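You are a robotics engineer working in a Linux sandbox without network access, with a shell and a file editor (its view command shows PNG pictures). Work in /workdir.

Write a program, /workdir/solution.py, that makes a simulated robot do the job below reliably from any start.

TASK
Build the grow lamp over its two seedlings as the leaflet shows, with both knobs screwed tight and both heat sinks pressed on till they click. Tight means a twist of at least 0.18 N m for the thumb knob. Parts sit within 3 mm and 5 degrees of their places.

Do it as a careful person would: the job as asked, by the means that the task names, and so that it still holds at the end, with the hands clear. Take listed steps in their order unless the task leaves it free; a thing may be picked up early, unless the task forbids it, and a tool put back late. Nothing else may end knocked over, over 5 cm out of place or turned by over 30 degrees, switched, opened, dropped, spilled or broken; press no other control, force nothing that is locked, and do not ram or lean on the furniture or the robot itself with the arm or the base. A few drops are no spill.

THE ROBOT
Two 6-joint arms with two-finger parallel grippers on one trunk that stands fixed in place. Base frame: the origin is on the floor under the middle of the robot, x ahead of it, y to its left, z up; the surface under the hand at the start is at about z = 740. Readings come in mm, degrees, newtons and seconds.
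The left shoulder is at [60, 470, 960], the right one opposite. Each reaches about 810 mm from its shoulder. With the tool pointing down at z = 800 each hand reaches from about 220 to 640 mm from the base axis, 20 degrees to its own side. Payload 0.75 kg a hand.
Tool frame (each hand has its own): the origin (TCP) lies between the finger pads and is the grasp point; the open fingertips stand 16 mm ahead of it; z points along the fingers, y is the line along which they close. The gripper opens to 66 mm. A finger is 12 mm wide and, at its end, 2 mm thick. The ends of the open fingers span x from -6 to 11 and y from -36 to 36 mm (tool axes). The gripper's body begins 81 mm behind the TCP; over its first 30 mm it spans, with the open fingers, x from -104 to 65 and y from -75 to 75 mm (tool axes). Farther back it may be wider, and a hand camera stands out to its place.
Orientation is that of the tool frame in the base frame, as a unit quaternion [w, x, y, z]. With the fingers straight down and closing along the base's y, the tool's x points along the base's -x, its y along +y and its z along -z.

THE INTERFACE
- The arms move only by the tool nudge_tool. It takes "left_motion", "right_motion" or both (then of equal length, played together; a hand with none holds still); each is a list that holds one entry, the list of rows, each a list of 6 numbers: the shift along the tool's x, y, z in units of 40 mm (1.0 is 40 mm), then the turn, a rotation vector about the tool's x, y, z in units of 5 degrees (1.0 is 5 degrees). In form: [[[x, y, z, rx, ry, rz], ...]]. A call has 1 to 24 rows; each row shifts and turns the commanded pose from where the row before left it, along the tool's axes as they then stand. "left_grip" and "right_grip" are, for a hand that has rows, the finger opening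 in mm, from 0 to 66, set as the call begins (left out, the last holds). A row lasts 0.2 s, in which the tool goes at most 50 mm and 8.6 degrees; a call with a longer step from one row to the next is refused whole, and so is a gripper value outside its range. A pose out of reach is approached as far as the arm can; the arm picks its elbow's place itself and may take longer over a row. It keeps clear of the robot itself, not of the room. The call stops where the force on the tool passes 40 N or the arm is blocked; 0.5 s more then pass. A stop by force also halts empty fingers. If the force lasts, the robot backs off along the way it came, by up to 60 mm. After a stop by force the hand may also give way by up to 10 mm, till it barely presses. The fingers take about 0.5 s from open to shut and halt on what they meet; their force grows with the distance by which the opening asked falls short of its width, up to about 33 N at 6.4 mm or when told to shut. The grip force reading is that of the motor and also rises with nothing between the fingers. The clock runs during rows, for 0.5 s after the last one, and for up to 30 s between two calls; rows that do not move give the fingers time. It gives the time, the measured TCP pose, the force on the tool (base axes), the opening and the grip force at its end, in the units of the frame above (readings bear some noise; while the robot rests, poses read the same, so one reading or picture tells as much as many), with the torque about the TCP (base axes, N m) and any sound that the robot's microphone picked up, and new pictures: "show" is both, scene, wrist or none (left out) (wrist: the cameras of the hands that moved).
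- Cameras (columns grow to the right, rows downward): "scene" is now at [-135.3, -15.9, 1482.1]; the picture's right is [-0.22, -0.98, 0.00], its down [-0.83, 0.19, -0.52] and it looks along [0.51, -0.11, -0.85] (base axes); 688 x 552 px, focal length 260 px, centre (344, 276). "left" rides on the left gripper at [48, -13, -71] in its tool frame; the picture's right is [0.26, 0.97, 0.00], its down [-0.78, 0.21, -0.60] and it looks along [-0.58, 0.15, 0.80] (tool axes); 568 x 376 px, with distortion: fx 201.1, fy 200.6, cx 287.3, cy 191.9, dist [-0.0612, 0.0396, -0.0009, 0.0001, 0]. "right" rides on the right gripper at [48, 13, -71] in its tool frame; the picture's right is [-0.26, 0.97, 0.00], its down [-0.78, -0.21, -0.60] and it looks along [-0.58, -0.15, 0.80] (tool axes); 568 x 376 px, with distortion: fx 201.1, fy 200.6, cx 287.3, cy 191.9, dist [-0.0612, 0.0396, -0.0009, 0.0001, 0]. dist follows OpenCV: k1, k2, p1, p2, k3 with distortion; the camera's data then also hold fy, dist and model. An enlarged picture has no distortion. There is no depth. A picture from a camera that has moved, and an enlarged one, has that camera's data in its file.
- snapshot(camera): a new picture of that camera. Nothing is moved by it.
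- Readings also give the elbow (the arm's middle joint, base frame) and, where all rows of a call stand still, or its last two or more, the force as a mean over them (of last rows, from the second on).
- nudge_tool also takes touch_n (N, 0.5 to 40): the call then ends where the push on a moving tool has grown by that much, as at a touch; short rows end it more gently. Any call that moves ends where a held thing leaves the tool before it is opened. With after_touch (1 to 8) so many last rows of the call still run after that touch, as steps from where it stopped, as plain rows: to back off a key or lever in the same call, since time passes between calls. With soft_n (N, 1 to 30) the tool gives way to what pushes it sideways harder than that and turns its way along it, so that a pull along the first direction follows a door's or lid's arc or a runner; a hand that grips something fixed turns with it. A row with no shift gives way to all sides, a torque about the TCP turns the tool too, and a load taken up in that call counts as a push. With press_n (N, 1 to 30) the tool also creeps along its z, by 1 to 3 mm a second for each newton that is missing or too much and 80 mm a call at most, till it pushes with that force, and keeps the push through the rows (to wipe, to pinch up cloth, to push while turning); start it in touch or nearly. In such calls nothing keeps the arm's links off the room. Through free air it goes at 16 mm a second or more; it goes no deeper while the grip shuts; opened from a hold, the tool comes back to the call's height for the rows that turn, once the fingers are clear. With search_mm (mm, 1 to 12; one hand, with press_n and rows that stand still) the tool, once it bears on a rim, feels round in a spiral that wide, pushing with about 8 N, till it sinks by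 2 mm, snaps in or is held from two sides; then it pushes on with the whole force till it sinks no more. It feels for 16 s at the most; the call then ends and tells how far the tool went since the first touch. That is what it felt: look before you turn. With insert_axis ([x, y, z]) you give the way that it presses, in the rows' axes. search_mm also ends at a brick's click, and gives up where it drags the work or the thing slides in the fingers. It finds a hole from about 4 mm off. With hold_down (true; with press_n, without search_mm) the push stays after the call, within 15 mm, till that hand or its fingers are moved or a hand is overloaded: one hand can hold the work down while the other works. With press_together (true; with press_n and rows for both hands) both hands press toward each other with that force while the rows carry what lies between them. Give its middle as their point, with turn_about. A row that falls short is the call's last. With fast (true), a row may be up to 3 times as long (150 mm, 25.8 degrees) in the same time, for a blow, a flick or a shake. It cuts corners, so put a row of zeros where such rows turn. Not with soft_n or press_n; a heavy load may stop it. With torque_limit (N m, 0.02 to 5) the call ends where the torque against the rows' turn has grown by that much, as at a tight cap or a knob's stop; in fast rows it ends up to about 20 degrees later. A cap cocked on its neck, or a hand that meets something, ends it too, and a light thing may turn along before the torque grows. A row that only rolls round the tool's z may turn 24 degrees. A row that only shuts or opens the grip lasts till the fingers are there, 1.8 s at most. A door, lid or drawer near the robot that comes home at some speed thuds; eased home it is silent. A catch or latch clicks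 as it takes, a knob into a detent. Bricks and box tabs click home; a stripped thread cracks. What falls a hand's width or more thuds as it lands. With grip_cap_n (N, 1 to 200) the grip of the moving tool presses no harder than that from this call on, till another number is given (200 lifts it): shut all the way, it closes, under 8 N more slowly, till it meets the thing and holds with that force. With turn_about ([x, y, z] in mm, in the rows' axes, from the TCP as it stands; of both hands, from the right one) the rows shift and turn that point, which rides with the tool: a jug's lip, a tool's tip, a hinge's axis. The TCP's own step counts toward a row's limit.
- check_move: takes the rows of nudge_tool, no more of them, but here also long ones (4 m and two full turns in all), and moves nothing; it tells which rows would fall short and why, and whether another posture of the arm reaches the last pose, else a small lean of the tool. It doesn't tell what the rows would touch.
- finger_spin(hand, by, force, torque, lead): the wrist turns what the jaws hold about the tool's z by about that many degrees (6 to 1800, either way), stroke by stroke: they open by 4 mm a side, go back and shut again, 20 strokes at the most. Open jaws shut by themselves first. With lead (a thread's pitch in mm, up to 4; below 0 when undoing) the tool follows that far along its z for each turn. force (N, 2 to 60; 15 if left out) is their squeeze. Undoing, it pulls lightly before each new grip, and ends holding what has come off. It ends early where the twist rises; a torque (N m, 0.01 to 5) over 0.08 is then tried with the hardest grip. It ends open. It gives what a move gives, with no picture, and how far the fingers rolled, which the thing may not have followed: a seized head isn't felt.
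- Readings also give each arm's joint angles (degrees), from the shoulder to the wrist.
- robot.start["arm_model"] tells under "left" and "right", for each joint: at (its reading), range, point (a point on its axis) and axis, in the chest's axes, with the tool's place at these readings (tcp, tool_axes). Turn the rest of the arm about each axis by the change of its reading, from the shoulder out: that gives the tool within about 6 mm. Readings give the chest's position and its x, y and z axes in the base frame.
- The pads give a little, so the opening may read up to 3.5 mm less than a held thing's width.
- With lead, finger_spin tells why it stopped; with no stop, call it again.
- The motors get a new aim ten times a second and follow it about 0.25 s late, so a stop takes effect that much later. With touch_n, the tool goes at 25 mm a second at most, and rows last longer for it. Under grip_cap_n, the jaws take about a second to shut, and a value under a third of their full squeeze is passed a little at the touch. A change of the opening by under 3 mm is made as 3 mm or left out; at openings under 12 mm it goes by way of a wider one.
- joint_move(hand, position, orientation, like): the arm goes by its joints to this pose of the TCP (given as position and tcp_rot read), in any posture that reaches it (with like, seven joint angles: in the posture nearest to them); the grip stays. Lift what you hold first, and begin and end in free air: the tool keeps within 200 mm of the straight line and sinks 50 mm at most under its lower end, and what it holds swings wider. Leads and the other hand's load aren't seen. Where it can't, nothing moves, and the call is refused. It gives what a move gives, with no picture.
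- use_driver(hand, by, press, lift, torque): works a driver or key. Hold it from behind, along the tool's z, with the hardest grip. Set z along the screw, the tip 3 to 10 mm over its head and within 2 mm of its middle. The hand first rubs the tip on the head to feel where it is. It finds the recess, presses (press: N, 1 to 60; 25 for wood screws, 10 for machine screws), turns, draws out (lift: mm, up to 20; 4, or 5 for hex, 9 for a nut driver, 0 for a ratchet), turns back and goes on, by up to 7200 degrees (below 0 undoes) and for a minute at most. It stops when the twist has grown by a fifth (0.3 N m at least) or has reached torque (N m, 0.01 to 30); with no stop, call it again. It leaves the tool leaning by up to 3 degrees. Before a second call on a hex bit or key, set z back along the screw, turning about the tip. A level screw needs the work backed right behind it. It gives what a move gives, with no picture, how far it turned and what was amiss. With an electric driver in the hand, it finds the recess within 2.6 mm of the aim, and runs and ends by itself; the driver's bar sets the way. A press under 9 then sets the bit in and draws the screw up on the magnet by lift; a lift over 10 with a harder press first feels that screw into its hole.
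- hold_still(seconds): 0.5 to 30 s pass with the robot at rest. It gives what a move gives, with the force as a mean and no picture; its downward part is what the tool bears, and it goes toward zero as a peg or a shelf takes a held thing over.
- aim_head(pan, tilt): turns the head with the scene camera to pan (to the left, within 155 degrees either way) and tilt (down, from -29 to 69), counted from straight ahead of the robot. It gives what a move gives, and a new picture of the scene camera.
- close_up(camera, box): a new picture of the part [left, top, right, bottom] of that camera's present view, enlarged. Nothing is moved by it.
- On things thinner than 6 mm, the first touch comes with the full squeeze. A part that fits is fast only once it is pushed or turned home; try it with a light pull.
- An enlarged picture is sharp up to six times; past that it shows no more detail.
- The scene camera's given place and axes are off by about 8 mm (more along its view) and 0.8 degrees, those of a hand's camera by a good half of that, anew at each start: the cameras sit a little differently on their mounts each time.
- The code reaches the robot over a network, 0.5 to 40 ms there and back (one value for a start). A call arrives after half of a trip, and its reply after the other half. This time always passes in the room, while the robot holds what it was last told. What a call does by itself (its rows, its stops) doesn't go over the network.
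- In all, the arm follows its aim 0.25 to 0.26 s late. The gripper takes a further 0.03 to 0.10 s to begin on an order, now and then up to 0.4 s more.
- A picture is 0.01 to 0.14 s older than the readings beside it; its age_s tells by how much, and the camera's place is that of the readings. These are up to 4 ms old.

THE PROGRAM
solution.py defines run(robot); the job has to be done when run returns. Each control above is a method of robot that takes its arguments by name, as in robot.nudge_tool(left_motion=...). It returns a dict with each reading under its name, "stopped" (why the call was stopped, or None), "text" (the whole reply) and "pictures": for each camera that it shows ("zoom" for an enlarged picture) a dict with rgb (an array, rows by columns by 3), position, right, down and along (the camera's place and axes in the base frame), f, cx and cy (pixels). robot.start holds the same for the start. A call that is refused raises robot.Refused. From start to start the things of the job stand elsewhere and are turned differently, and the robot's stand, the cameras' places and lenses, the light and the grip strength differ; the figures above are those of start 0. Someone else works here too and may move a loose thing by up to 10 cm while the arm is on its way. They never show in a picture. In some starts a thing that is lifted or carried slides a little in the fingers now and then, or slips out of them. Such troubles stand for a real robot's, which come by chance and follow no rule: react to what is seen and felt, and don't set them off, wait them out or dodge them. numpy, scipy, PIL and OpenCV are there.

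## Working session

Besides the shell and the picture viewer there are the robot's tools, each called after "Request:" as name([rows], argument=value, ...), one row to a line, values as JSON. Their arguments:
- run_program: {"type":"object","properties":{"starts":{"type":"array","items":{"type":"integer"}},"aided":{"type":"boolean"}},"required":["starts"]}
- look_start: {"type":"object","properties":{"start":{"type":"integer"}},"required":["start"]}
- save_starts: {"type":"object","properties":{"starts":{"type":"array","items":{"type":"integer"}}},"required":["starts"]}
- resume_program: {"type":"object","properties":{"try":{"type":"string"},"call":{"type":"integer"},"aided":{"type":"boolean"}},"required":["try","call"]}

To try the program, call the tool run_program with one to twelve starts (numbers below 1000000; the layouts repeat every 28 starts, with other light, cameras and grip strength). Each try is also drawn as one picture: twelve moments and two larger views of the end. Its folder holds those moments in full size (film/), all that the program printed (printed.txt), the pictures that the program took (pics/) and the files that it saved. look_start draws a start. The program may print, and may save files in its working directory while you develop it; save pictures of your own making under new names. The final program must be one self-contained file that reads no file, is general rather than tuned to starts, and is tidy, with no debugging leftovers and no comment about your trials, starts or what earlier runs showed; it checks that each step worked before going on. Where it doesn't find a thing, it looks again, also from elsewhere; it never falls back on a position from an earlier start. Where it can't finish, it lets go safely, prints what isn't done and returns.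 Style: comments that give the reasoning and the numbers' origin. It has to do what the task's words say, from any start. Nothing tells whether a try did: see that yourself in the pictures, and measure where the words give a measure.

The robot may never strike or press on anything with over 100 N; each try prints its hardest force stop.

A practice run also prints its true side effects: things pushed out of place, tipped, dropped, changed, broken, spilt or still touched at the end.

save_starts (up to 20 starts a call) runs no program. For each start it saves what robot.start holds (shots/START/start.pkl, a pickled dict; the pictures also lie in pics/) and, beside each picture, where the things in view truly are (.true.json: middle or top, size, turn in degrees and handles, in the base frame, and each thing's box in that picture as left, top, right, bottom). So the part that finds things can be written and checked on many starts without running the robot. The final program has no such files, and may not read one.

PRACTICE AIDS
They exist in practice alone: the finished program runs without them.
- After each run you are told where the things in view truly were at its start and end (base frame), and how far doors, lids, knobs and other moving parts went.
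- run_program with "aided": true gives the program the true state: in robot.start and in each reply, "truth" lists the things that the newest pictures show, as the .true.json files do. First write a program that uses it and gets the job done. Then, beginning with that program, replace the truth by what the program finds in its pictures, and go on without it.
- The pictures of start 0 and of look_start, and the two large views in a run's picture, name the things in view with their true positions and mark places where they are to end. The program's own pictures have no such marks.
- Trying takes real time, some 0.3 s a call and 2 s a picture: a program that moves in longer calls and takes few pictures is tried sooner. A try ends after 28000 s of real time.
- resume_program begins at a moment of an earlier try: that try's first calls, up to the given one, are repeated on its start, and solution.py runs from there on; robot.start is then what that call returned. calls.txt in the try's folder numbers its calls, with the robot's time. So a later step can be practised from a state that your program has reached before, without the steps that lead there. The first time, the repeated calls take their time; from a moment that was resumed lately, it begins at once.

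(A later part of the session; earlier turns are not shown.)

Request:
run_program(starts=[86,87,88,89,90,91,92,93,94,95,96,97])

```text
start 86: the program ran to its end; ended at 1238 s after 744 calls; force stops 0; side effects: none; picture: runs/040_start86/film.png
truly, at the start (base frame, mm): lamp base middle [439.0, -19.0, 759.0], turned -89.0 degrees; pot saucer middle [327.0, -31.0, 757.0], turned -88.0 degrees; lamp bar middle [574.0, -6.0, 747.0], turned -88.0 degrees; square post middle [523.0, 194.0, 832.0], turned -64.0 degrees; seedling pot middle [305.0, 125.0, 780.0], turned 47.0 degrees; lamp shade middle [559.0, -379.0, 762.0], turned -19.0 degrees; light module middle [337.0, 197.0, 749.0], turned 146.0 degrees; square post middle [583.0, 223.0, 832.0], turned -64.0 degrees; seedling pot middle [425.0, 212.0, 780.0], turned 4.0 degrees; lamp shade middle [331.0, -265.0, 762.0], turned -18.0 degrees; light module middle [319.0, -203.0, 749.0], turned 109.0 degrees; thumb knob middle [580.0, -311.0, 753.0], turned 6.0 degrees; heat sink middle [410.0, -212.0, 755.0], turned 25.0 degrees; thumb knob middle [556.0, -193.0, 753.0], turned -101.0 degrees; heat sink middle [442.0, -300.0, 755.0], turned -99.0 degrees; post holder middle [553.0, 209.0, 754.0], turned -64.0 degrees
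truly, at the end (base frame, mm): lamp base middle [439.0, -19.0, 759.0], turned -89.0 degrees; pot saucer middle [440.0, -18.0, 771.0], turned -89.0 degrees; lamp bar middle [440.0, -19.0, 901.0], turned -89.0 degrees; square post middle [438.0, 99.0, 836.0], turned 0.0 degrees; seedling pot middle [440.0, 33.0, 798.0], turned 62.0 degrees; lamp shade middle [439.0, 33.0, 904.0], turned 86.0 degrees; light module middle [439.0, 33.0, 928.0], turned 147.0 degrees; square post middle [441.0, -137.0, 836.0], turned -90.0 degrees; seedling pot middle [441.0, -70.0, 798.0], turned -11.0 degrees; lamp shade middle [441.0, -72.0, 904.0], turned -2.0 degrees; thumb knob middle [441.0, -137.0, 921.0], turned -24.0 degrees; heat sink middle [439.0, 33.0, 935.0], turned 91.0 degrees; thumb knob middle [438.0, 99.0, 921.0], turned -61.0 degrees; heat sink middle [440.0, -72.0, 935.0], turned -91.0 degrees; filter cartridge middle [325.0, -452.0, 756.0], turned 90.0 degrees; float keeper middle [315.0, -505.0, 747.0], turned 90.0 degrees
truly, parts that move: brown carton right bottom flap turns from 90 (shut) to 0 (open) degrees: -0 at the start, -0 to -0 on the way, -0 at the end
doubts [] fitted 15

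start 87: the program ran to its end; ended at 1327 s after 779 calls; force stops 0; side effects: none; picture: runs/040_start87/film.png
truly, at the start (base frame, mm): lamp base middle [437.0, 107.0, 759.0], turned -97.0 degrees; pot saucer middle [304.0, 140.0, 757.0], turned 83.0 degrees; lamp bar middle [571.0, 133.0, 747.0], turned -91.0 degrees; square post middle [426.0, 305.0, 832.0], turned -84.0 degrees; seedling pot middle [593.0, 385.0, 780.0], turned -64.0 degrees; lamp shade middle [551.0, -217.0, 762.0], turned 116.0 degrees; light module middle [279.0, 366.0, 749.0], turned 138.0 degrees; square post middle [492.0, 312.0, 832.0], turned -84.0 degrees; seedling pot middle [400.0, 389.0, 780.0], turned -90.0 degrees; lamp shade middle [321.0, -103.0, 762.0], turned -99.0 degrees; light module middle [284.0, -12.0, 749.0], turned -74.0 degrees; thumb knob middle [380.0, -106.0, 753.0], turned -6.0 degrees; heat sink middle [338.0, -180.0, 755.0], turned 169.0 degrees; thumb knob middle [448.0, -104.0, 753.0], turned -39.0 degrees; heat sink middle [565.0, -111.0, 755.0], turned -12.0 degrees; post holder middle [459.0, 309.0, 754.0], turned -84.0 degrees
truly, at the end (base frame, mm): lamp base middle [436.0, 107.0, 759.0], turned -97.0 degrees; pot saucer middle [437.0, 106.0, 771.0], turned 83.0 degrees; lamp bar middle [437.0, 106.0, 901.0], turned -97.0 degrees; square post middle [421.0, -10.0, 836.0], turned -99.0 degrees; seedling pot middle [431.0, 54.0, 798.0], turned -71.0 degrees; lamp shade middle [430.0, 54.0, 904.0], turned -146.0 degrees; light module middle [430.0, 53.0, 928.0], turned 100.0 degrees; square post middle [452.0, 224.0, 836.0], turned -98.0 degrees; seedling pot middle [445.0, 157.0, 798.0], turned 172.0 degrees;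 lamp shade middle [443.0, 158.0, 904.0], turned -102.0 degrees; thumb knob middle [452.0, 224.0, 921.0], turned 90.0 degrees; heat sink middle [443.0, 158.0, 935.0], turned -97.0 degrees; thumb knob middle [421.0, -10.0, 921.0], turned -161.0 degrees; heat sink middle [430.0, 54.0, 935.0], turned 81.0 degrees; float ring middle [315.0, -405.0, 747.0], turned 90.0 degrees; float keeper middle [315.0, -355.0, 747.0], turned 90.0 degrees
doubts [] fitted 15

start 88: the program ran to its end; ended at 42 s after 25 calls; force stops 0; side effects: none; picture: runs/040_start88/film.png
truly, at the start (base frame, mm): lamp base middle [444.0, 117.0, 759.0], turned -86.0 degrees; pot saucer middle [309.0, 113.0, 757.0], turned -86.0 degrees; lamp bar middle [555.0, 110.0, 747.0], turned -90.0 degrees; square post middle [459.0, 339.0, 832.0], turned -89.0 degrees; seedling pot middle [368.0, 354.0, 780.0], turned 41.0 degrees; lamp shade middle [317.0, -192.0, 762.0], turned -129.0 degrees; light module middle [620.0, 253.0, 749.0], turned -169.0 degrees; square post middle [525.0, 340.0, 832.0], turned -89.0 degrees; seedling pot middle [611.0, 348.0, 780.0], turned -48.0 degrees; lamp shade middle [640.0, -170.0, 762.0], turned 163.0 degrees; light module middle [365.0, -127.0, 749.0], turned -109.0 degrees; thumb knob middle [418.0, -243.0, 753.0], turned -99.0 degrees; heat sink middle [426.0, -88.0, 755.0], turned -167.0 degrees; thumb knob middle [606.0, -75.0, 753.0], turned 128.0 degrees; heat sink middle [335.0, -39.0, 755.0], turned -43.0 degrees; post holder middle [492.0, 340.0, 754.0], turned -89.0 degrees
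truly, at the end (base frame, mm): lamp base middle [444.0, 117.0, 759.0], turned -86.0 degrees; pot saucer middle [309.0, 113.0, 757.0], turned -86.0 degrees; lamp bar middle [555.0, 110.0, 747.0], turned -90.0 degrees; square post middle [459.0, 339.0, 832.0], turned -89.0 degrees; seedling pot middle [368.0, 354.0, 780.0], turned 41.0 degrees; lamp shade middle [317.0, -192.0, 762.0], turned -129.0 degrees; light module middle [620.0, 253.0, 749.0], turned -169.0 degrees; square post middle [525.0, 340.0, 832.0], turned -89.0 degrees; seedling pot middle [611.0, 348.0, 780.0], turned -48.0 degrees; lamp shade middle [640.0, -170.0, 762.0], turned 163.0 degrees; light module middle [365.0, -127.0, 749.0], turned -109.0 degrees; thumb knob middle [418.0, -243.0, 753.0], turned -99.0 degrees; heat sink middle [426.0, -88.0, 755.0], turned -167.0 degrees; thumb knob middle [606.0, -75.0, 753.0], turned 128.0 degrees; heat sink middle [335.0, -39.0, 755.0], turned -43.0 degrees; post holder middle [492.0, 340.0, 754.0], turned -89.0 degrees
FAILED Trouble("the right hand's camera can't make out the base")

start 89: the program ran to its end; ended at 1271 s after 762 calls; force stops 0; side effects: none; picture: runs/040_start89/film.png
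truly, at the start (base frame, mm): lamp base middle [435.0, -81.0, 759.0], turned -92.0 degrees; pot saucer middle [302.0, -116.0, 757.0], turned -95.0 degrees; lamp bar middle [571.0, -92.0, 747.0], turned -86.0 degrees; square post middle [457.0, 108.0, 832.0], turned -82.0 degrees; seedling pot middle [310.0, 194.0, 780.0], turned -42.0 degrees; lamp shade middle [649.0, -401.0, 762.0], turned 75.0 degrees; light module middle [509.0, 177.0, 749.0], turned 140.0 degrees; square post middle [522.0, 118.0, 832.0], turned -82.0 degrees; seedling pot middle [326.0, 55.0, 780.0], turned -122.0 degrees; lamp shade middle [471.0, -338.0, 762.0], turned 178.0 degrees; light module middle [295.0, -304.0, 749.0], turned -38.0 degrees; thumb knob middle [440.0, -404.0, 753.0], turned 28.0 degrees; heat sink middle [543.0, -421.0, 755.0], turned -162.0 degrees; thumb knob middle [347.0, -422.0, 753.0], turned 116.0 degrees; heat sink middle [368.0, -276.0, 755.0], turned -135.0 degrees; humidifier tank middle [485.0, -532.0, 790.0], turned 90.0 degrees
truly, at the end (base frame, mm): lamp base middle [435.0, -81.0, 759.0], turned -92.0 degrees; pot saucer middle [435.0, -82.0, 771.0], turned -92.0 degrees; lamp bar middle [435.0, -81.0, 901.0], turned -92.0 degrees; square post middle [439.0, 37.0, 836.0], turned -93.0 degrees; seedling pot middle [434.0, -134.0, 798.0], turned -73.0 degrees; lamp shade middle [434.0, -133.0, 904.0], turned 102.0 degrees; light module middle [434.0, -133.0, 928.0], turned 94.0 degrees; square post middle [431.0, -199.0, 836.0], turned -93.0 degrees; seedling pot middle [437.0, -30.0, 798.0], turned -123.0 degrees; lamp shade middle [437.0, -30.0, 904.0], turned -152.0 degrees; light module middle [438.0, -30.0, 928.0], turned -129.0 degrees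; thumb knob middle [439.0, 37.0, 921.0], turned -143.0 degrees; heat sink middle [434.0, -133.0, 935.0], turned -92.0 degrees; thumb knob middle [431.0, -199.0, 921.0], turned 136.0 degrees; heat sink middle [437.0, -30.0, 935.0], turned -92.0 degrees; filter cartridge middle [325.0, -502.0, 756.0], turned 90.0 degrees
truly, parts that move: brown carton back bottom flap turns from 90 (shut) to 0 (open) degrees: 0 at the start, 0 to 0 on the way, 0 at the end
doubts [] fitted 15

start 90: the program ran to its end; ended at 1390 s after 805 calls; force stops 0; side effects: none; picture: runs/040_start90/film.png
truly, at the start (base frame, mm): lamp base middle [447.0, 113.0, 759.0], turned -96.0 degrees; pot saucer middle [315.0, 184.0, 757.0], turned -83.0 degrees; lamp bar middle [586.0, 81.0, 747.0], turned -99.0 degrees; square post middle [545.0, 304.0, 832.0], turned -96.0 degrees; seedling pot middle [298.0, 364.0, 780.0], turned 16.0 degrees; lamp shade middle [468.0, -230.0, 762.0], turned -113.0 degrees; light module middle [642.0, 372.0, 749.0], turned -60.0 degrees; square post middle [611.0, 297.0, 832.0], turned -96.0 degrees; seedling pot middle [446.0, 342.0, 780.0], turned 155.0 degrees; lamp shade middle [307.0, -52.0, 762.0], turned -103.0 degrees; light module middle [328.0, -171.0, 749.0], turned -44.0 degrees; thumb knob middle [634.0, -99.0, 753.0], turned -84.0 degrees; heat sink middle [394.0, -117.0, 755.0], turned 0.0 degrees; thumb knob middle [491.0, -75.0, 753.0], turned 38.0 degrees; heat sink middle [328.0, 34.0, 755.0], turned -43.0 degrees; post holder middle [578.0, 301.0, 754.0], turned -96.0 degrees
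truly, at the end (base frame, mm): lamp base middle [447.0, 113.0, 759.0], turned -96.0 degrees; pot saucer middle [448.0, 113.0, 771.0], turned -96.0 degrees; lamp bar middle [448.0, 113.0, 901.0], turned -96.0 degrees; square post middle [459.0, 230.0, 836.0], turned -97.0 degrees; seedling pot middle [454.0, 165.0, 798.0], turned 13.0 degrees; lamp shade middle [443.0, 62.0, 904.0], turned 48.0 degrees; light module middle [453.0, 166.0, 928.0], turned -36.0 degrees; square post middle [436.0, -5.0, 836.0], turned 173.0 degrees; seedling pot middle [443.0, 62.0, 798.0], turned 74.0 degrees; lamp shade middle [453.0, 166.0, 904.0], turned -86.0 degrees; thumb knob middle [436.0, -5.0, 921.0], turned -76.0 degrees; heat sink middle [443.0, 62.0, 935.0], turned -95.0 degrees; thumb knob middle [459.0, 230.0, 921.0], turned 82.0 degrees; heat sink middle [453.0, 166.0, 935.0], turned 85.0 degrees; float ring middle [315.0, -405.0, 747.0], turned 90.0 degrees; float keeper middle [315.0, -355.0, 747.0], turned 90.0 degrees
doubts [] fitted 15

start 91: the program ran to its end; ended at 1384 s after 848 calls; force stops 0; side effects: none; picture: runs/040_start91/film.png
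truly, at the start (base frame, mm): lamp base middle [437.0, -20.0, 759.0], turned -91.0 degrees; pot saucer middle [318.0, -30.0, 757.0], turned -89.0 degrees; lamp bar middle [596.0, -31.0, 747.0], turned -95.0 degrees; square post middle [537.0, 156.0, 832.0], turned -86.0 degrees; seedling pot middle [452.0, 192.0, 780.0], turned -169.0 degrees; lamp shade middle [302.0, -305.0, 762.0], turned -37.0 degrees; light module middle [321.0, 107.0, 749.0], turned -151.0 degrees; square post middle [603.0, 161.0, 832.0], turned -86.0 degrees; seedling pot middle [553.0, 233.0, 780.0], turned -102.0 degrees; lamp shade middle [684.0, -322.0, 762.0], turned 156.0 degrees; light module middle [333.0, -215.0, 749.0], turned 71.0 degrees; thumb knob middle [569.0, -247.0, 753.0], turned 169.0 degrees; heat sink middle [381.0, -290.0, 755.0], turned -158.0 degrees; thumb knob middle [477.0, -284.0, 753.0], turned -176.0 degrees; heat sink middle [535.0, -353.0, 755.0], turned -11.0 degrees; filter cartridge middle [325.0, -452.0, 756.0], turned 90.0 degrees
truly, at the end (base frame, mm): lamp base middle [437.0, -20.0, 759.0], turned -91.0 degrees; pot saucer middle [438.0, -20.0, 771.0], turned -91.0 degrees; lamp bar middle [437.0, -20.0, 901.0], turned -91.0 degrees; square post middle [439.0, 98.0, 836.0], turned 177.0 degrees; seedling pot middle [439.0, 31.0, 798.0], turned -140.0 degrees; lamp shade middle [437.0, -73.0, 904.0], turned -16.0 degrees; light module middle [438.0, 31.0, 928.0], turned -121.0 degrees; square post middle [434.0, -139.0, 836.0], turned -93.0 degrees; seedling pot middle [437.0, -73.0, 798.0], turned -119.0 degrees; lamp shade middle [438.0, 32.0, 904.0], turned -163.0 degrees; light module middle [437.0, -73.0, 928.0], turned 25.0 degrees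; thumb knob middle [434.0, -139.0, 921.0], turned 167.0 degrees; heat sink middle [437.0, -73.0, 935.0], turned -92.0 degrees; thumb knob middle [439.0, 98.0, 921.0], turned -143.0 degrees; heat sink middle [438.0, 32.0, 935.0], turned 88.0 degrees; filter cartridge middle [325.0, -452.0, 756.0], turned 90.0 degrees
truly, parts that move: brown carton right bottom flap turns from 90 (shut) to 0 (open) degrees: -0 at the start, -0 to -0 on the way, -0 at the end
doubts [] fitted 15

start 92: the program ran to its end; ended at 1386 s after 849 calls; force stops 0; side effects: none; picture: runs/040_start92/film.png
truly, at the start (base frame, mm): lamp base middle [451.0, 15.0, 759.0], turned -91.0 degrees; pot saucer middle [322.0, 21.0, 757.0], turned -88.0 degrees; lamp bar middle [598.0, -35.0, 747.0], turned -94.0 degrees; square post middle [497.0, 201.0, 832.0], turned -93.0 degrees; seedling pot middle [410.0, 237.0, 780.0], turned -172.0 degrees; lamp shade middle [485.0, -321.0, 762.0], turned 14.0 degrees; light module middle [275.0, 209.0, 749.0], turned 78.0 degrees; square post middle [563.0, 197.0, 832.0], turned -93.0 degrees; seedling pot middle [544.0, 292.0, 780.0], turned 95.0 degrees; lamp shade middle [700.0, -201.0, 762.0], turned 26.0 degrees; light module middle [454.0, -161.0, 749.0], turned 23.0 degrees; thumb knob middle [508.0, -258.0, 753.0], turned 147.0 degrees; heat sink middle [389.0, -252.0, 755.0], turned -110.0 degrees; thumb knob middle [611.0, -225.0, 753.0], turned -133.0 degrees; heat sink middle [342.0, -130.0, 755.0], turned -130.0 degrees; post holder middle [530.0, 199.0, 754.0], turned -93.0 degrees
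truly, at the end (base frame, mm): lamp base middle [451.0, 15.0, 759.0], turned -91.0 degrees; pot saucer middle [450.0, 16.0, 771.0], turned -91.0 degrees; lamp bar middle [450.0, 15.0, 901.0], turned -91.0 degrees; square post middle [452.0, 133.0, 836.0], turned -91.0 degrees; seedling pot middle [449.0, -36.0, 798.0], turned -161.0 degrees; lamp shade middle [450.0, 68.0, 904.0], turned -170.0 degrees; light module middle [450.0, 68.0, 928.0], turned 122.0 degrees; square post middle [447.0, -103.0, 836.0], turned 178.0 degrees; seedling pot middle [451.0, 68.0, 798.0], turned -12.0 degrees; lamp shade middle [448.0, -37.0, 904.0], turned 53.0 degrees; light module middle [448.0, -37.0, 928.0], turned -71.0 degrees; thumb knob middle [451.0, 133.0, 921.0], turned 161.0 degrees; heat sink middle [450.0, 68.0, 935.0], turned -92.0 degrees; thumb knob middle [446.0, -103.0, 921.0], turned -126.0 degrees; heat sink middle [447.0, -37.0, 935.0], turned -92.0 degrees; float ring middle [315.0, -505.0, 747.0], turned 90.0 degrees
truly, parts that move: brown carton right bottom flap turns from 90 (shut) to 0 (open) degrees: -0 at the start, -0 to -0 on the way, -0 at the end
doubts [] fitted 15

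start 93: the program ran to its end; ended at 1440 s after 875 calls; force stops 0; side effects: none; picture: runs/040_start93/film.png
truly, at the start (base frame, mm): lamp base middle [495.0, 110.0, 759.0], turned -90.0 degrees; pot saucer middle [367.0, 100.0, 757.0], turned -86.0 degrees; lamp bar middle [628.0, 130.0, 747.0], turned -87.0 degrees; square post middle [539.0, 339.0, 832.0], turned -109.0 degrees; seedling pot middle [351.0, 290.0, 780.0], turned 122.0 degrees; lamp shade middle [616.0, -60.0, 762.0], turned -98.0 degrees; light module middle [372.0, 414.0, 749.0], turned 107.0 degrees; square post middle [601.0, 317.0, 832.0], turned -109.0 degrees; seedling pot middle [445.0, 381.0, 780.0], turned 62.0 degrees; lamp shade middle [537.0, -108.0, 762.0], turned 52.0 degrees; light module middle [458.0, -70.0, 749.0], turned -156.0 degrees; thumb knob middle [321.0, -61.0, 753.0], turned 84.0 degrees; heat sink middle [397.0, -83.0, 755.0], turned -86.0 degrees; thumb knob middle [489.0, -188.0, 753.0], turned -23.0 degrees; heat sink middle [621.0, -162.0, 755.0], turned -170.0 degrees; filter cartridge middle [375.0, -302.0, 756.0], turned 90.0 degrees
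truly, at the end (base frame, mm): lamp base middle [495.0, 110.0, 759.0], turned -90.0 degrees; pot saucer middle [496.0, 109.0, 771.0], turned -90.0 degrees; lamp bar middle [495.0, 109.0, 901.0], turned -90.0 degrees; square post middle [495.0, -8.0, 836.0], turned -91.0 degrees; seedling pot middle [496.0, 161.0, 798.0], turned 123.0 degrees; lamp shade middle [495.0, 58.0, 904.0], turned -100.0 degrees; light module middle [496.0, 57.0, 928.0], turned -58.0 degrees; square post middle [495.0, 228.0, 836.0], turned -90.0 degrees; seedling pot middle [496.0, 57.0, 798.0], turned -13.0 degrees; lamp shade middle [496.0, 161.0, 904.0], turned 82.0 degrees; light module middle [496.0, 161.0, 928.0], turned -110.0 degrees; thumb knob middle [495.0, 228.0, 921.0], turned 95.0 degrees; heat sink middle [496.0, 161.0, 935.0], turned -91.0 degrees; thumb knob middle [495.0, -8.0, 921.0], turned 23.0 degrees; heat sink middle [495.0, 58.0, 935.0], turned -91.0 degrees; float ring middle [365.0, -405.0, 747.0], turned 90.0 degrees
truly, parts that move: brown carton right bottom flap turns from 90 (shut) to 0 (open) degrees: -0 at the start, -0 to -0 on the way, -0 at the end
doubts [] fitted 15

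start 94: the program ran to its end; ended at 1216 s after 715 calls; force stops 0; side effects: none; picture: runs/040_start94/film.png
truly, at the start (base frame, mm): lamp base middle [448.0, -32.0, 759.0], turned -95.0 degrees; pot saucer middle [302.0, 50.0, 757.0], turned -90.0 degrees; lamp bar middle [556.0, -57.0, 747.0], turned -92.0 degrees; square post middle [517.0, 180.0, 832.0], turned -88.0 degrees; seedling pot middle [400.0, 151.0, 780.0], turned -87.0 degrees; lamp shade middle [583.0, -240.0, 762.0], turned -154.0 degrees; light module middle [338.0, 239.0, 749.0], turned 95.0 degrees; square post middle [583.0, 182.0, 832.0], turned -88.0 degrees; seedling pot middle [404.0, 235.0, 780.0], turned -9.0 degrees; lamp shade middle [698.0, -358.0, 762.0], turned 140.0 degrees; light module middle [401.0, -260.0, 749.0], turned 56.0 degrees; thumb knob middle [496.0, -253.0, 753.0], turned 101.0 degrees; heat sink middle [485.0, -377.0, 755.0], turned 107.0 degrees; thumb knob middle [349.0, -223.0, 753.0], turned -90.0 degrees; heat sink middle [375.0, -358.0, 755.0], turned -38.0 degrees; post holder middle [550.0, 181.0, 754.0], turned -88.0 degrees
truly, at the end (base frame, mm): lamp base middle [448.0, -32.0, 759.0], turned -95.0 degrees; pot saucer middle [449.0, -32.0, 771.0], turned -95.0 degrees; lamp bar middle [449.0, -32.0, 901.0], turned -95.0 degrees; square post middle [459.0, 85.0, 836.0], turned -96.0 degrees; seedling pot middle [454.0, 21.0, 798.0], turned -79.0 degrees; lamp shade middle [453.0, 20.0, 904.0], turned -129.0 degrees; light module middle [453.0, 21.0, 928.0], turned 29.0 degrees; square post middle [438.0, -150.0, 836.0], turned -96.0 degrees; seedling pot middle [445.0, -84.0, 798.0], turned -119.0 degrees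; lamp shade middle [445.0, -84.0, 904.0], turned -136.0 degrees; light module middle [445.0, -85.0, 928.0], turned 170.0 degrees; thumb knob middle [459.0, 85.0, 921.0], turned 107.0 degrees; heat sink middle [445.0, -84.0, 935.0], turned -96.0 degrees; thumb knob middle [438.0, -150.0, 921.0], turned 124.0 degrees; heat sink middle [453.0, 20.0, 935.0], turned 84.0 degrees; filter cartridge middle [325.0, -452.0, 756.0], turned 90.0 degrees
truly, parts that move: brown carton right bottom flap turns from 90 (shut) to 0 (open) degrees: -0 at the start, -0 to -0 on the way, -0 at the end
doubts [] fitted 15

start 95: the program ran to its end; ended at 1465 s after 854 calls; force stops 0; side effects: none; picture: runs/040_start95/film.png
truly, at the start (base frame, mm): lamp base middle [444.0, -23.0, 759.0], turned -86.0 degrees; pot saucer middle [308.0, 9.0, 757.0], turned -84.0 degrees; lamp bar middle [555.0, 10.0, 747.0], turned -90.0 degrees; square post middle [528.0, 207.0, 832.0], turned -100.0 degrees; seedling pot middle [497.0, 300.0, 780.0], turned -82.0 degrees; lamp shade middle [508.0, -208.0, 762.0], turned 117.0 degrees; light module middle [416.0, 172.0, 749.0], turned -29.0 degrees; square post middle [593.0, 196.0, 832.0], turned -100.0 degrees; seedling pot middle [326.0, 212.0, 780.0], turned -158.0 degrees; lamp shade middle [467.0, -329.0, 762.0], turned 97.0 degrees; light module middle [285.0, 145.0, 749.0], turned 60.0 degrees; thumb knob middle [613.0, 1.0, 753.0], turned -105.0 degrees; heat sink middle [305.0, -140.0, 755.0], turned -102.0 degrees; thumb knob middle [598.0, -297.0, 753.0], turned -125.0 degrees; heat sink middle [349.0, -218.0, 755.0], turned 135.0 degrees; filter cartridge middle [325.0, -402.0, 756.0], turned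 90.0 degrees
truly, at the end (base frame, mm): lamp base middle [444.0, -23.0, 759.0], turned -86.0 degrees; pot saucer middle [445.0, -22.0, 771.0], turned -86.0 degrees; lamp bar middle [445.0, -22.0, 901.0], turned -86.0 degrees; square post middle [437.0, 95.0, 836.0], turned -177.0 degrees; seedling pot middle [447.0, -74.0, 798.0], turned -151.0 degrees; lamp shade middle [448.0, -75.0, 904.0], turned 127.0 degrees; light module middle [448.0, -75.0, 928.0], turned -179.0 degrees; square post middle [452.0, -140.0, 836.0], turned -178.0 degrees; seedling pot middle [440.0, 30.0, 798.0], turned -152.0 degrees; lamp shade middle [441.0, 30.0, 904.0], turned -160.0 degrees; light module middle [594.0, 18.0, 753.0], turned -17.0 degrees; thumb knob middle [437.0, 95.0, 921.0], turned -81.0 degrees; heat sink middle [441.0, 30.0, 935.0], turned -87.0 degrees; thumb knob middle [452.0, -140.0, 921.0], turned -109.0 degrees; heat sink middle [448.0, -75.0, 935.0], turned 93.0 degrees; float keeper middle [315.0, -455.0, 747.0], turned 90.0 degrees
truly, parts that move: brown carton right bottom flap turns from 90 (shut) to 0 (open) degrees: -0 at the start, -0 to -0 on the way, -0 at the end
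Mishap: the post does not come down on the table
Mishap: the left hand does not get to its place
Mishap: the heat sink does not come down on the table
Mishap: the heat sink does not come down on the table
doubts [] fitted 15

start 96: the program ran to its end; ended at 48 s after 23 calls; force stops 0; side effects: none; picture: runs/040_start96/film.png
truly, at the start (base frame, mm): lamp base middle [496.0, 66.0, 759.0], turned -88.0 degrees; pot saucer middle [381.0, 105.0, 757.0], turned -86.0 degrees; lamp bar middle [619.0, 64.0, 747.0], turned -87.0 degrees; square post middle [537.0, 269.0, 832.0], turned -98.0 degrees; seedling pot middle [514.0, 341.0, 780.0], turned 9.0 degrees; lamp shade middle [623.0, -240.0, 762.0], turned -129.0 degrees; light module middle [447.0, 297.0, 749.0], turned 40.0 degrees; square post middle [602.0, 260.0, 832.0], turned -98.0 degrees; seedling pot middle [356.0, 301.0, 780.0], turned 54.0 degrees; lamp shade middle [701.0, -216.0, 762.0], turned 175.0 degrees; light module middle [493.0, -218.0, 749.0], turned -88.0 degrees; thumb knob middle [652.0, -154.0, 753.0], turned -177.0 degrees; heat sink middle [408.0, -286.0, 755.0], turned 50.0 degrees; thumb knob middle [371.0, -79.0, 753.0], turned 56.0 degrees; heat sink middle [566.0, -140.0, 755.0], turned -64.0 degrees; filter cartridge middle [375.0, -352.0, 756.0], turned 90.0 degrees
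truly, at the end (base frame, mm): lamp base middle [496.0, 66.0, 759.0], turned -88.0 degrees; pot saucer middle [381.0, 105.0, 757.0], turned -86.0 degrees; lamp bar middle [619.0, 64.0, 747.0], turned -87.0 degrees; square post middle [537.0, 269.0, 832.0], turned -98.0 degrees; seedling pot middle [514.0, 341.0, 780.0], turned 9.0 degrees; lamp shade middle [623.0, -240.0, 762.0], turned -129.0 degrees; light module middle [447.0, 297.0, 749.0], turned 40.0 degrees; square post middle [602.0, 260.0, 832.0], turned -98.0 degrees; seedling pot middle [356.0, 301.0, 780.0], turned 54.0 degrees; lamp shade middle [701.0, -216.0, 762.0], turned 175.0 degrees; light module middle [493.0, -218.0, 749.0], turned -88.0 degrees; thumb knob middle [652.0, -154.0, 753.0], turned -177.0 degrees; heat sink middle [408.0, -286.0, 755.0], turned 50.0 degrees; thumb knob middle [371.0, -79.0, 753.0], turned 56.0 degrees; heat sink middle [566.0, -140.0, 755.0], turned -64.0 degrees; post holder middle [570.0, 265.0, 754.0], turned -98.0 degrees
truly, parts that move: brown carton right bottom flap turns from 90 (shut) to 0 (open) degrees: -0 at the start, -0 to -0 on the way, -0 at the end
FAILED Trouble("the right hand's camera can't make out the base")

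start 97: the program ran to its end; ended at 1306 s after 784 calls; force stops 0; side effects: none; picture: runs/040_start97/film.png
truly, at the start (base frame, mm): lamp base middle [435.0, -77.0, 759.0], turned -89.0 degrees; pot saucer middle [303.0, -101.0, 757.0], turned 81.0 degrees; lamp bar middle [570.0, -87.0, 747.0], turned -83.0 degrees; square post middle [501.0, 150.0, 832.0], turned -88.0 degrees; seedling pot middle [332.0, 141.0, 780.0], turned -36.0 degrees; lamp shade middle [453.0, -419.0, 762.0], turned 63.0 degrees; light module middle [258.0, 49.0, 749.0], turned 30.0 degrees; square post middle [567.0, 152.0, 832.0], turned -88.0 degrees; seedling pot middle [426.0, 141.0, 780.0], turned 86.0 degrees; lamp shade middle [492.0, -287.0, 762.0], turned 6.0 degrees; light module middle [315.0, -251.0, 749.0], turned 2.0 degrees; thumb knob middle [582.0, -397.0, 753.0], turned -47.0 degrees; heat sink middle [327.0, -365.0, 755.0], turned -1.0 degrees; thumb knob middle [391.0, -294.0, 753.0], turned -4.0 degrees; heat sink middle [327.0, 49.0, 755.0], turned -83.0 degrees; post holder middle [534.0, 151.0, 754.0], turned -88.0 degrees
truly, at the end (base frame, mm): lamp base middle [435.0, -77.0, 759.0], turned -89.0 degrees; pot saucer middle [436.0, -76.0, 771.0], turned 91.0 degrees; lamp bar middle [435.0, -76.0, 901.0], turned -89.0 degrees; square post middle [433.0, 41.0, 836.0], turned 179.0 degrees; seedling pot middle [435.0, -24.0, 798.0], turned -33.0 degrees; lamp shade middle [435.0, -25.0, 904.0], turned 139.0 degrees; light module middle [436.0, -128.0, 928.0], turned -73.0 degrees; square post middle [436.0, -195.0, 836.0], turned 179.0 degrees; seedling pot middle [436.0, -128.0, 798.0], turned 162.0 degrees; lamp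 shade middle [436.0, -128.0, 904.0], turned 22.0 degrees; thumb knob middle [433.0, 41.0, 921.0], turned 27.0 degrees; heat sink middle [435.0, -25.0, 935.0], turned 89.0 degrees; thumb knob middle [436.0, -195.0, 921.0], turned -5.0 degrees; heat sink middle [436.0, -128.0, 935.0], turned -91.0 degrees; filter cartridge middle [325.0, -502.0, 756.0], turned 90.0 degrees; brown carton back bottom flap middle [331.0, 515.0, 750.0], turned to 0.0 degrees (shut 90.0, open 0.0)
truly, parts that move: brown carton back bottom flap turns from 90 (shut) to 0 (open) degrees: 0 at the start, 0 to 0 on the way, 0 at the end
doubts [] fitted 15
```

```bash
cd /workdir; for s in 88 96; do echo == $s; cut -c1-260 runs/040_start$s/out.txt | head -32; done
```

```text
== 88
   9     8 stock#1 gone () new (saucer[302 109 740],bar[543 110 740],post holder[480 335 740],post[510 334 750],post[446 333 750],pot[593 342 740],pot[356 346 740],heat sink[420 -86 740],heat sink[330 -39 740],light module[606 249 740],light module[ 360 -126  
   9     8 calibrate base[444 117 740]
  13    23   fit#0 base 0.69 [463.22 119.94 724.66] yaw 94.4 tilt 0.3 d [-2.   2.8  3.   0.2  0.2 -0.4]
  15    27   fit#1 base 0.47 [441.04 131.04 747.28] yaw 96.8 tilt 1.3 d [ 0.8  1.1  0.1  1.3 -0.4  0.2]
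  17    30   fit#2 base 0.90 [443.56 126.43 750.06] yaw 95.1 tilt 0.8 d [-0.   0.4  1.3  0.5 -0.5  0.3]
  19    34   fit#3 base 0.21 [475.57 111.75 740.61] yaw 91.2 tilt 1.2 d [-0.1 -0.9 -0.5 -1.2  0.1 -0.2]
  21    36   fit#4 base 0.31 [461.48 110.49 739.77] yaw 90.6 tilt 1.0 d [-0.4  1.1  3.  -0.4  0.9 -0.9]
  23    39   fit#5 base 0.31 [458.19 111.89 736.23] yaw 93.3 tilt 1.9 d [-0.3 -1.  -0.6 -1.9  0.5  0.2]
  25    42   fit#6 base 0.37 [459.47 118.77 739.21] yaw 91.5 tilt 1.9 d [ 1.2 -2.7 -0.8 -1.6  1.1 -1.5]
  25    42   fit#7 base 0.71 [467.26 119.59 737.71] yaw 94.0 tilt 1.6 d [ 0.6 -2.5 -2.3 -1.1 -1.1  0.9]
  25    42   fit#8 base 0.91 [464.88 121.96 739.39] yaw 93.0 tilt 0.6 d [ 0.4  0.1 -1.8 -0.5  0.4 -0.1]
  25    42   fit#9 base 0.90 [462.38 119.19 740.94] yaw 93.0 tilt 0.3 d [-0.5  0.3  0.9  0.2 -0.2  0. ]
  25    42   fit#10 base 0.15 [461.72 118.38 741.93] yaw 92.7 tilt 0.2 d [-0.3  0.   0.7 -0.1  0.2 -0. ]
  25    42   fit#11 base 0.22 [462.98 117.48 740.19] yaw 93.4 tilt 0.7 d [-0.4  0.4  0.2  0.6  0.2 -0.2]
  25    42   fit#12 base 0.29 [458.7  118.08 740.46] yaw 92.5 tilt 1.3 d [-1.1  1.   1.7 -0.2  1.2 -0.8]
  25    42   fit#13 base 0.33 [461.45 121.11 740.  ] yaw 92.5 tilt 0.5 d [ 0.9 -0.9  0.  -0.1  0.4 -0.5]
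  25    42   fit#14 base 0.61 [463.41 121.68 739.87] yaw 93.2 tilt 0.7 d [-0.2 -0.9 -0.1 -0.7 -0.2  0.2]
  25    42   fit#15 base 0.91 [462.54 121.17 739.95] yaw 93.0 tilt 0.4 d [-0.1  0.  -0.7 -0.3  0.2  0. ]
  25    42   fit#16 base 0.90 [462.37 119.21 740.93] yaw 93.0 tilt 0.3 d [-0.4  0.3  0.9  0.2 -0.2  0. ]
  25    42   fit#17 base 0.16 [461.65 118.33 741.95] yaw 92.6 tilt 0.2 d [-0.3  0.1  0.8  0.   0.2 -0.1]
  25    42   fit#18 base 0.27 [464.7  119.78 738.08] yaw 92.7 tilt 0.2 d [ 0.3 -0.2 -0.7  0.1 -0.2  0.3]
  25    42   fit#19 base 0.30 [458.79 118.08 740.37] yaw 92.5 tilt 1.2 d [-1.1  0.9  1.6 -0.3  1.2 -0.8]
  25    42   fit#20 base 0.32 [461.89 120.95 739.83] yaw 92.6 tilt 0.3 d [ 0.1 -0.3 -0.2 -0.3  0.2 -0.4]
  25    42   TROUBLE the right hand's camera can't make out the base
  25    42 END the right hand's camera can't make out the base
  25    42 cpu 12
== 96
   9     8 stock#1 gone () new (saucer[385 105 740],bar[617  67 740],post holder[571 264 740],post[599 257 750],post[535 267 750],pot[513 336 740],pot[359 298 740],heat sink[ 410 -277  740],heat sink[ 567 -134  740],light module[ 494 -211  740],light module[45
   9     8 calibrate base[509  70 740]
  11    29   fit#0 base 0.63 [509.27  75.91 727.28] yaw 92.2 tilt 1.2 d [ 0.2 -0.7  0.5 -1.1  0.3  0.3]
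  13    33   fit#1 base 0.84 [494.95  77.58 751.09] yaw 92.6 tilt 1.1 d [ 0.8 -0.5  0.9  0.3 -1.  -0.3]
  15    36   fit#2 base 0.78 [511.83  71.97 740.94] yaw 90.7 tilt 0.4 d [ 0.4 -0.6 -0.7 -0.3  0.2  0.1]
  17    40   fit#3 base 0.40 [500.14  64.81 734.21] yaw 91.6 tilt 2.3 d [-0.9  0.8 -0.4  1.3  1.9 -0.5]
  19    42   fit#4 base 0.16 [516.21  63.69 740.71] yaw 88.4 tilt 1.6 d [-0.9  0.2  0.7 -1.5  0.7 -0.7]
  21    45   fit#5 base 0.27 [506.48  64.34 742.61] yaw 91.4 tilt 1.1 d [-0.1 -0.7 -0.6  0.3 -1.   0.6]
  23    48   fit#6 base 0.24 [502.    82.11 748.33] yaw 90.8 tilt 0.6 d [ 4.   3.6  5.1  0.4 -0.4  0.8]
  23    48   fit#7 base 0.52 [511.76  71.93 738.77] yaw 91.2 tilt 1.0 d [ 0.4 -0.8 -1.2  0.  -1.   0.5]
  23    48   fit#8 base 0.84 [510.66  72.68 740.15] yaw 90.8 tilt 0.1 d [-0.2 -0.2  0.2  0.1  0.   0. ]
  23    48   fit#9 base 0.78 [511.17  71.03 740.7 ] yaw 90.8 tilt 0.3 d [-2.2 -0.2  0.7 -0.2  0.2  0.1]
  23    48   fit#10 base 0.07 [511.97  72.04 742.53] yaw 91.4 tilt 0.8 d [-0.1 -0.   1.3 -0.8 -0.1  0.1]
  23    48   fit#11 base 0.19 [507.07  69.2  739.86] yaw 91.1 tilt 0.8 d [-0.3  0.9  1.1  0.8 -0.2  0.1]
  23    48   fit#12 base 0.21 [507.95  72.68 739.46] yaw 90.9 tilt 0.5 d [ 0.2 -0.   0.7 -0.5  0.2  0.1]
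  23    48   fit#13 base 0.22 [505.84  77.8  741.38] yaw 90.7 tilt 0.6 d [ 2.3  2.   2.6  0.4 -0.4 -0. ]
  23    48   fit#14 base 0.53 [511.66  71.95 738.8 ] yaw 91.2 tilt 1.0 d [ 0.4 -0.7 -1.2  0.  -1.   0.4]
  23    48   fit#15 base 0.84 [510.61  72.72 740.16] yaw 90.8 tilt 0.1 d [-0.2 -0.2  0.2  0.1  0.   0. ]
  23    48   fit#16 base 0.78 [511.11  71.06 740.68] yaw 90.8 tilt 0.3 d [-2.2 -0.2  0.7 -0.2  0.2  0.1]
  23    48   fit#17 base 0.08 [511.6   71.51 743.51] yaw 90.7 tilt 0.9 d [-1.   0.4  2.3  0.7  0.6 -0.4]
  23    48   fit#18 base 0.20 [507.14  69.18 739.86] yaw 91.1 tilt 0.5 d [-0.3  0.9  1.1  0.5 -0.2  0.4]
  23    48   fit#19 base 0.21 [507.65  72.67 739.6 ] yaw 90.9 tilt 0.3 d [-0.5  0.3  0.8  0.2  0.2  0.1]
  23    48   fit#20 base 0.23 [506.06  77.7  741.11] yaw 90.7 tilt 0.4 d [ 2.3  1.9  2.3  0.3 -0.3 -0.1]
  23    48   TROUBLE the right hand's camera can't make out the base
  23    48 END the right hand's camera can't make out the base
  23    48 cpu 20
```

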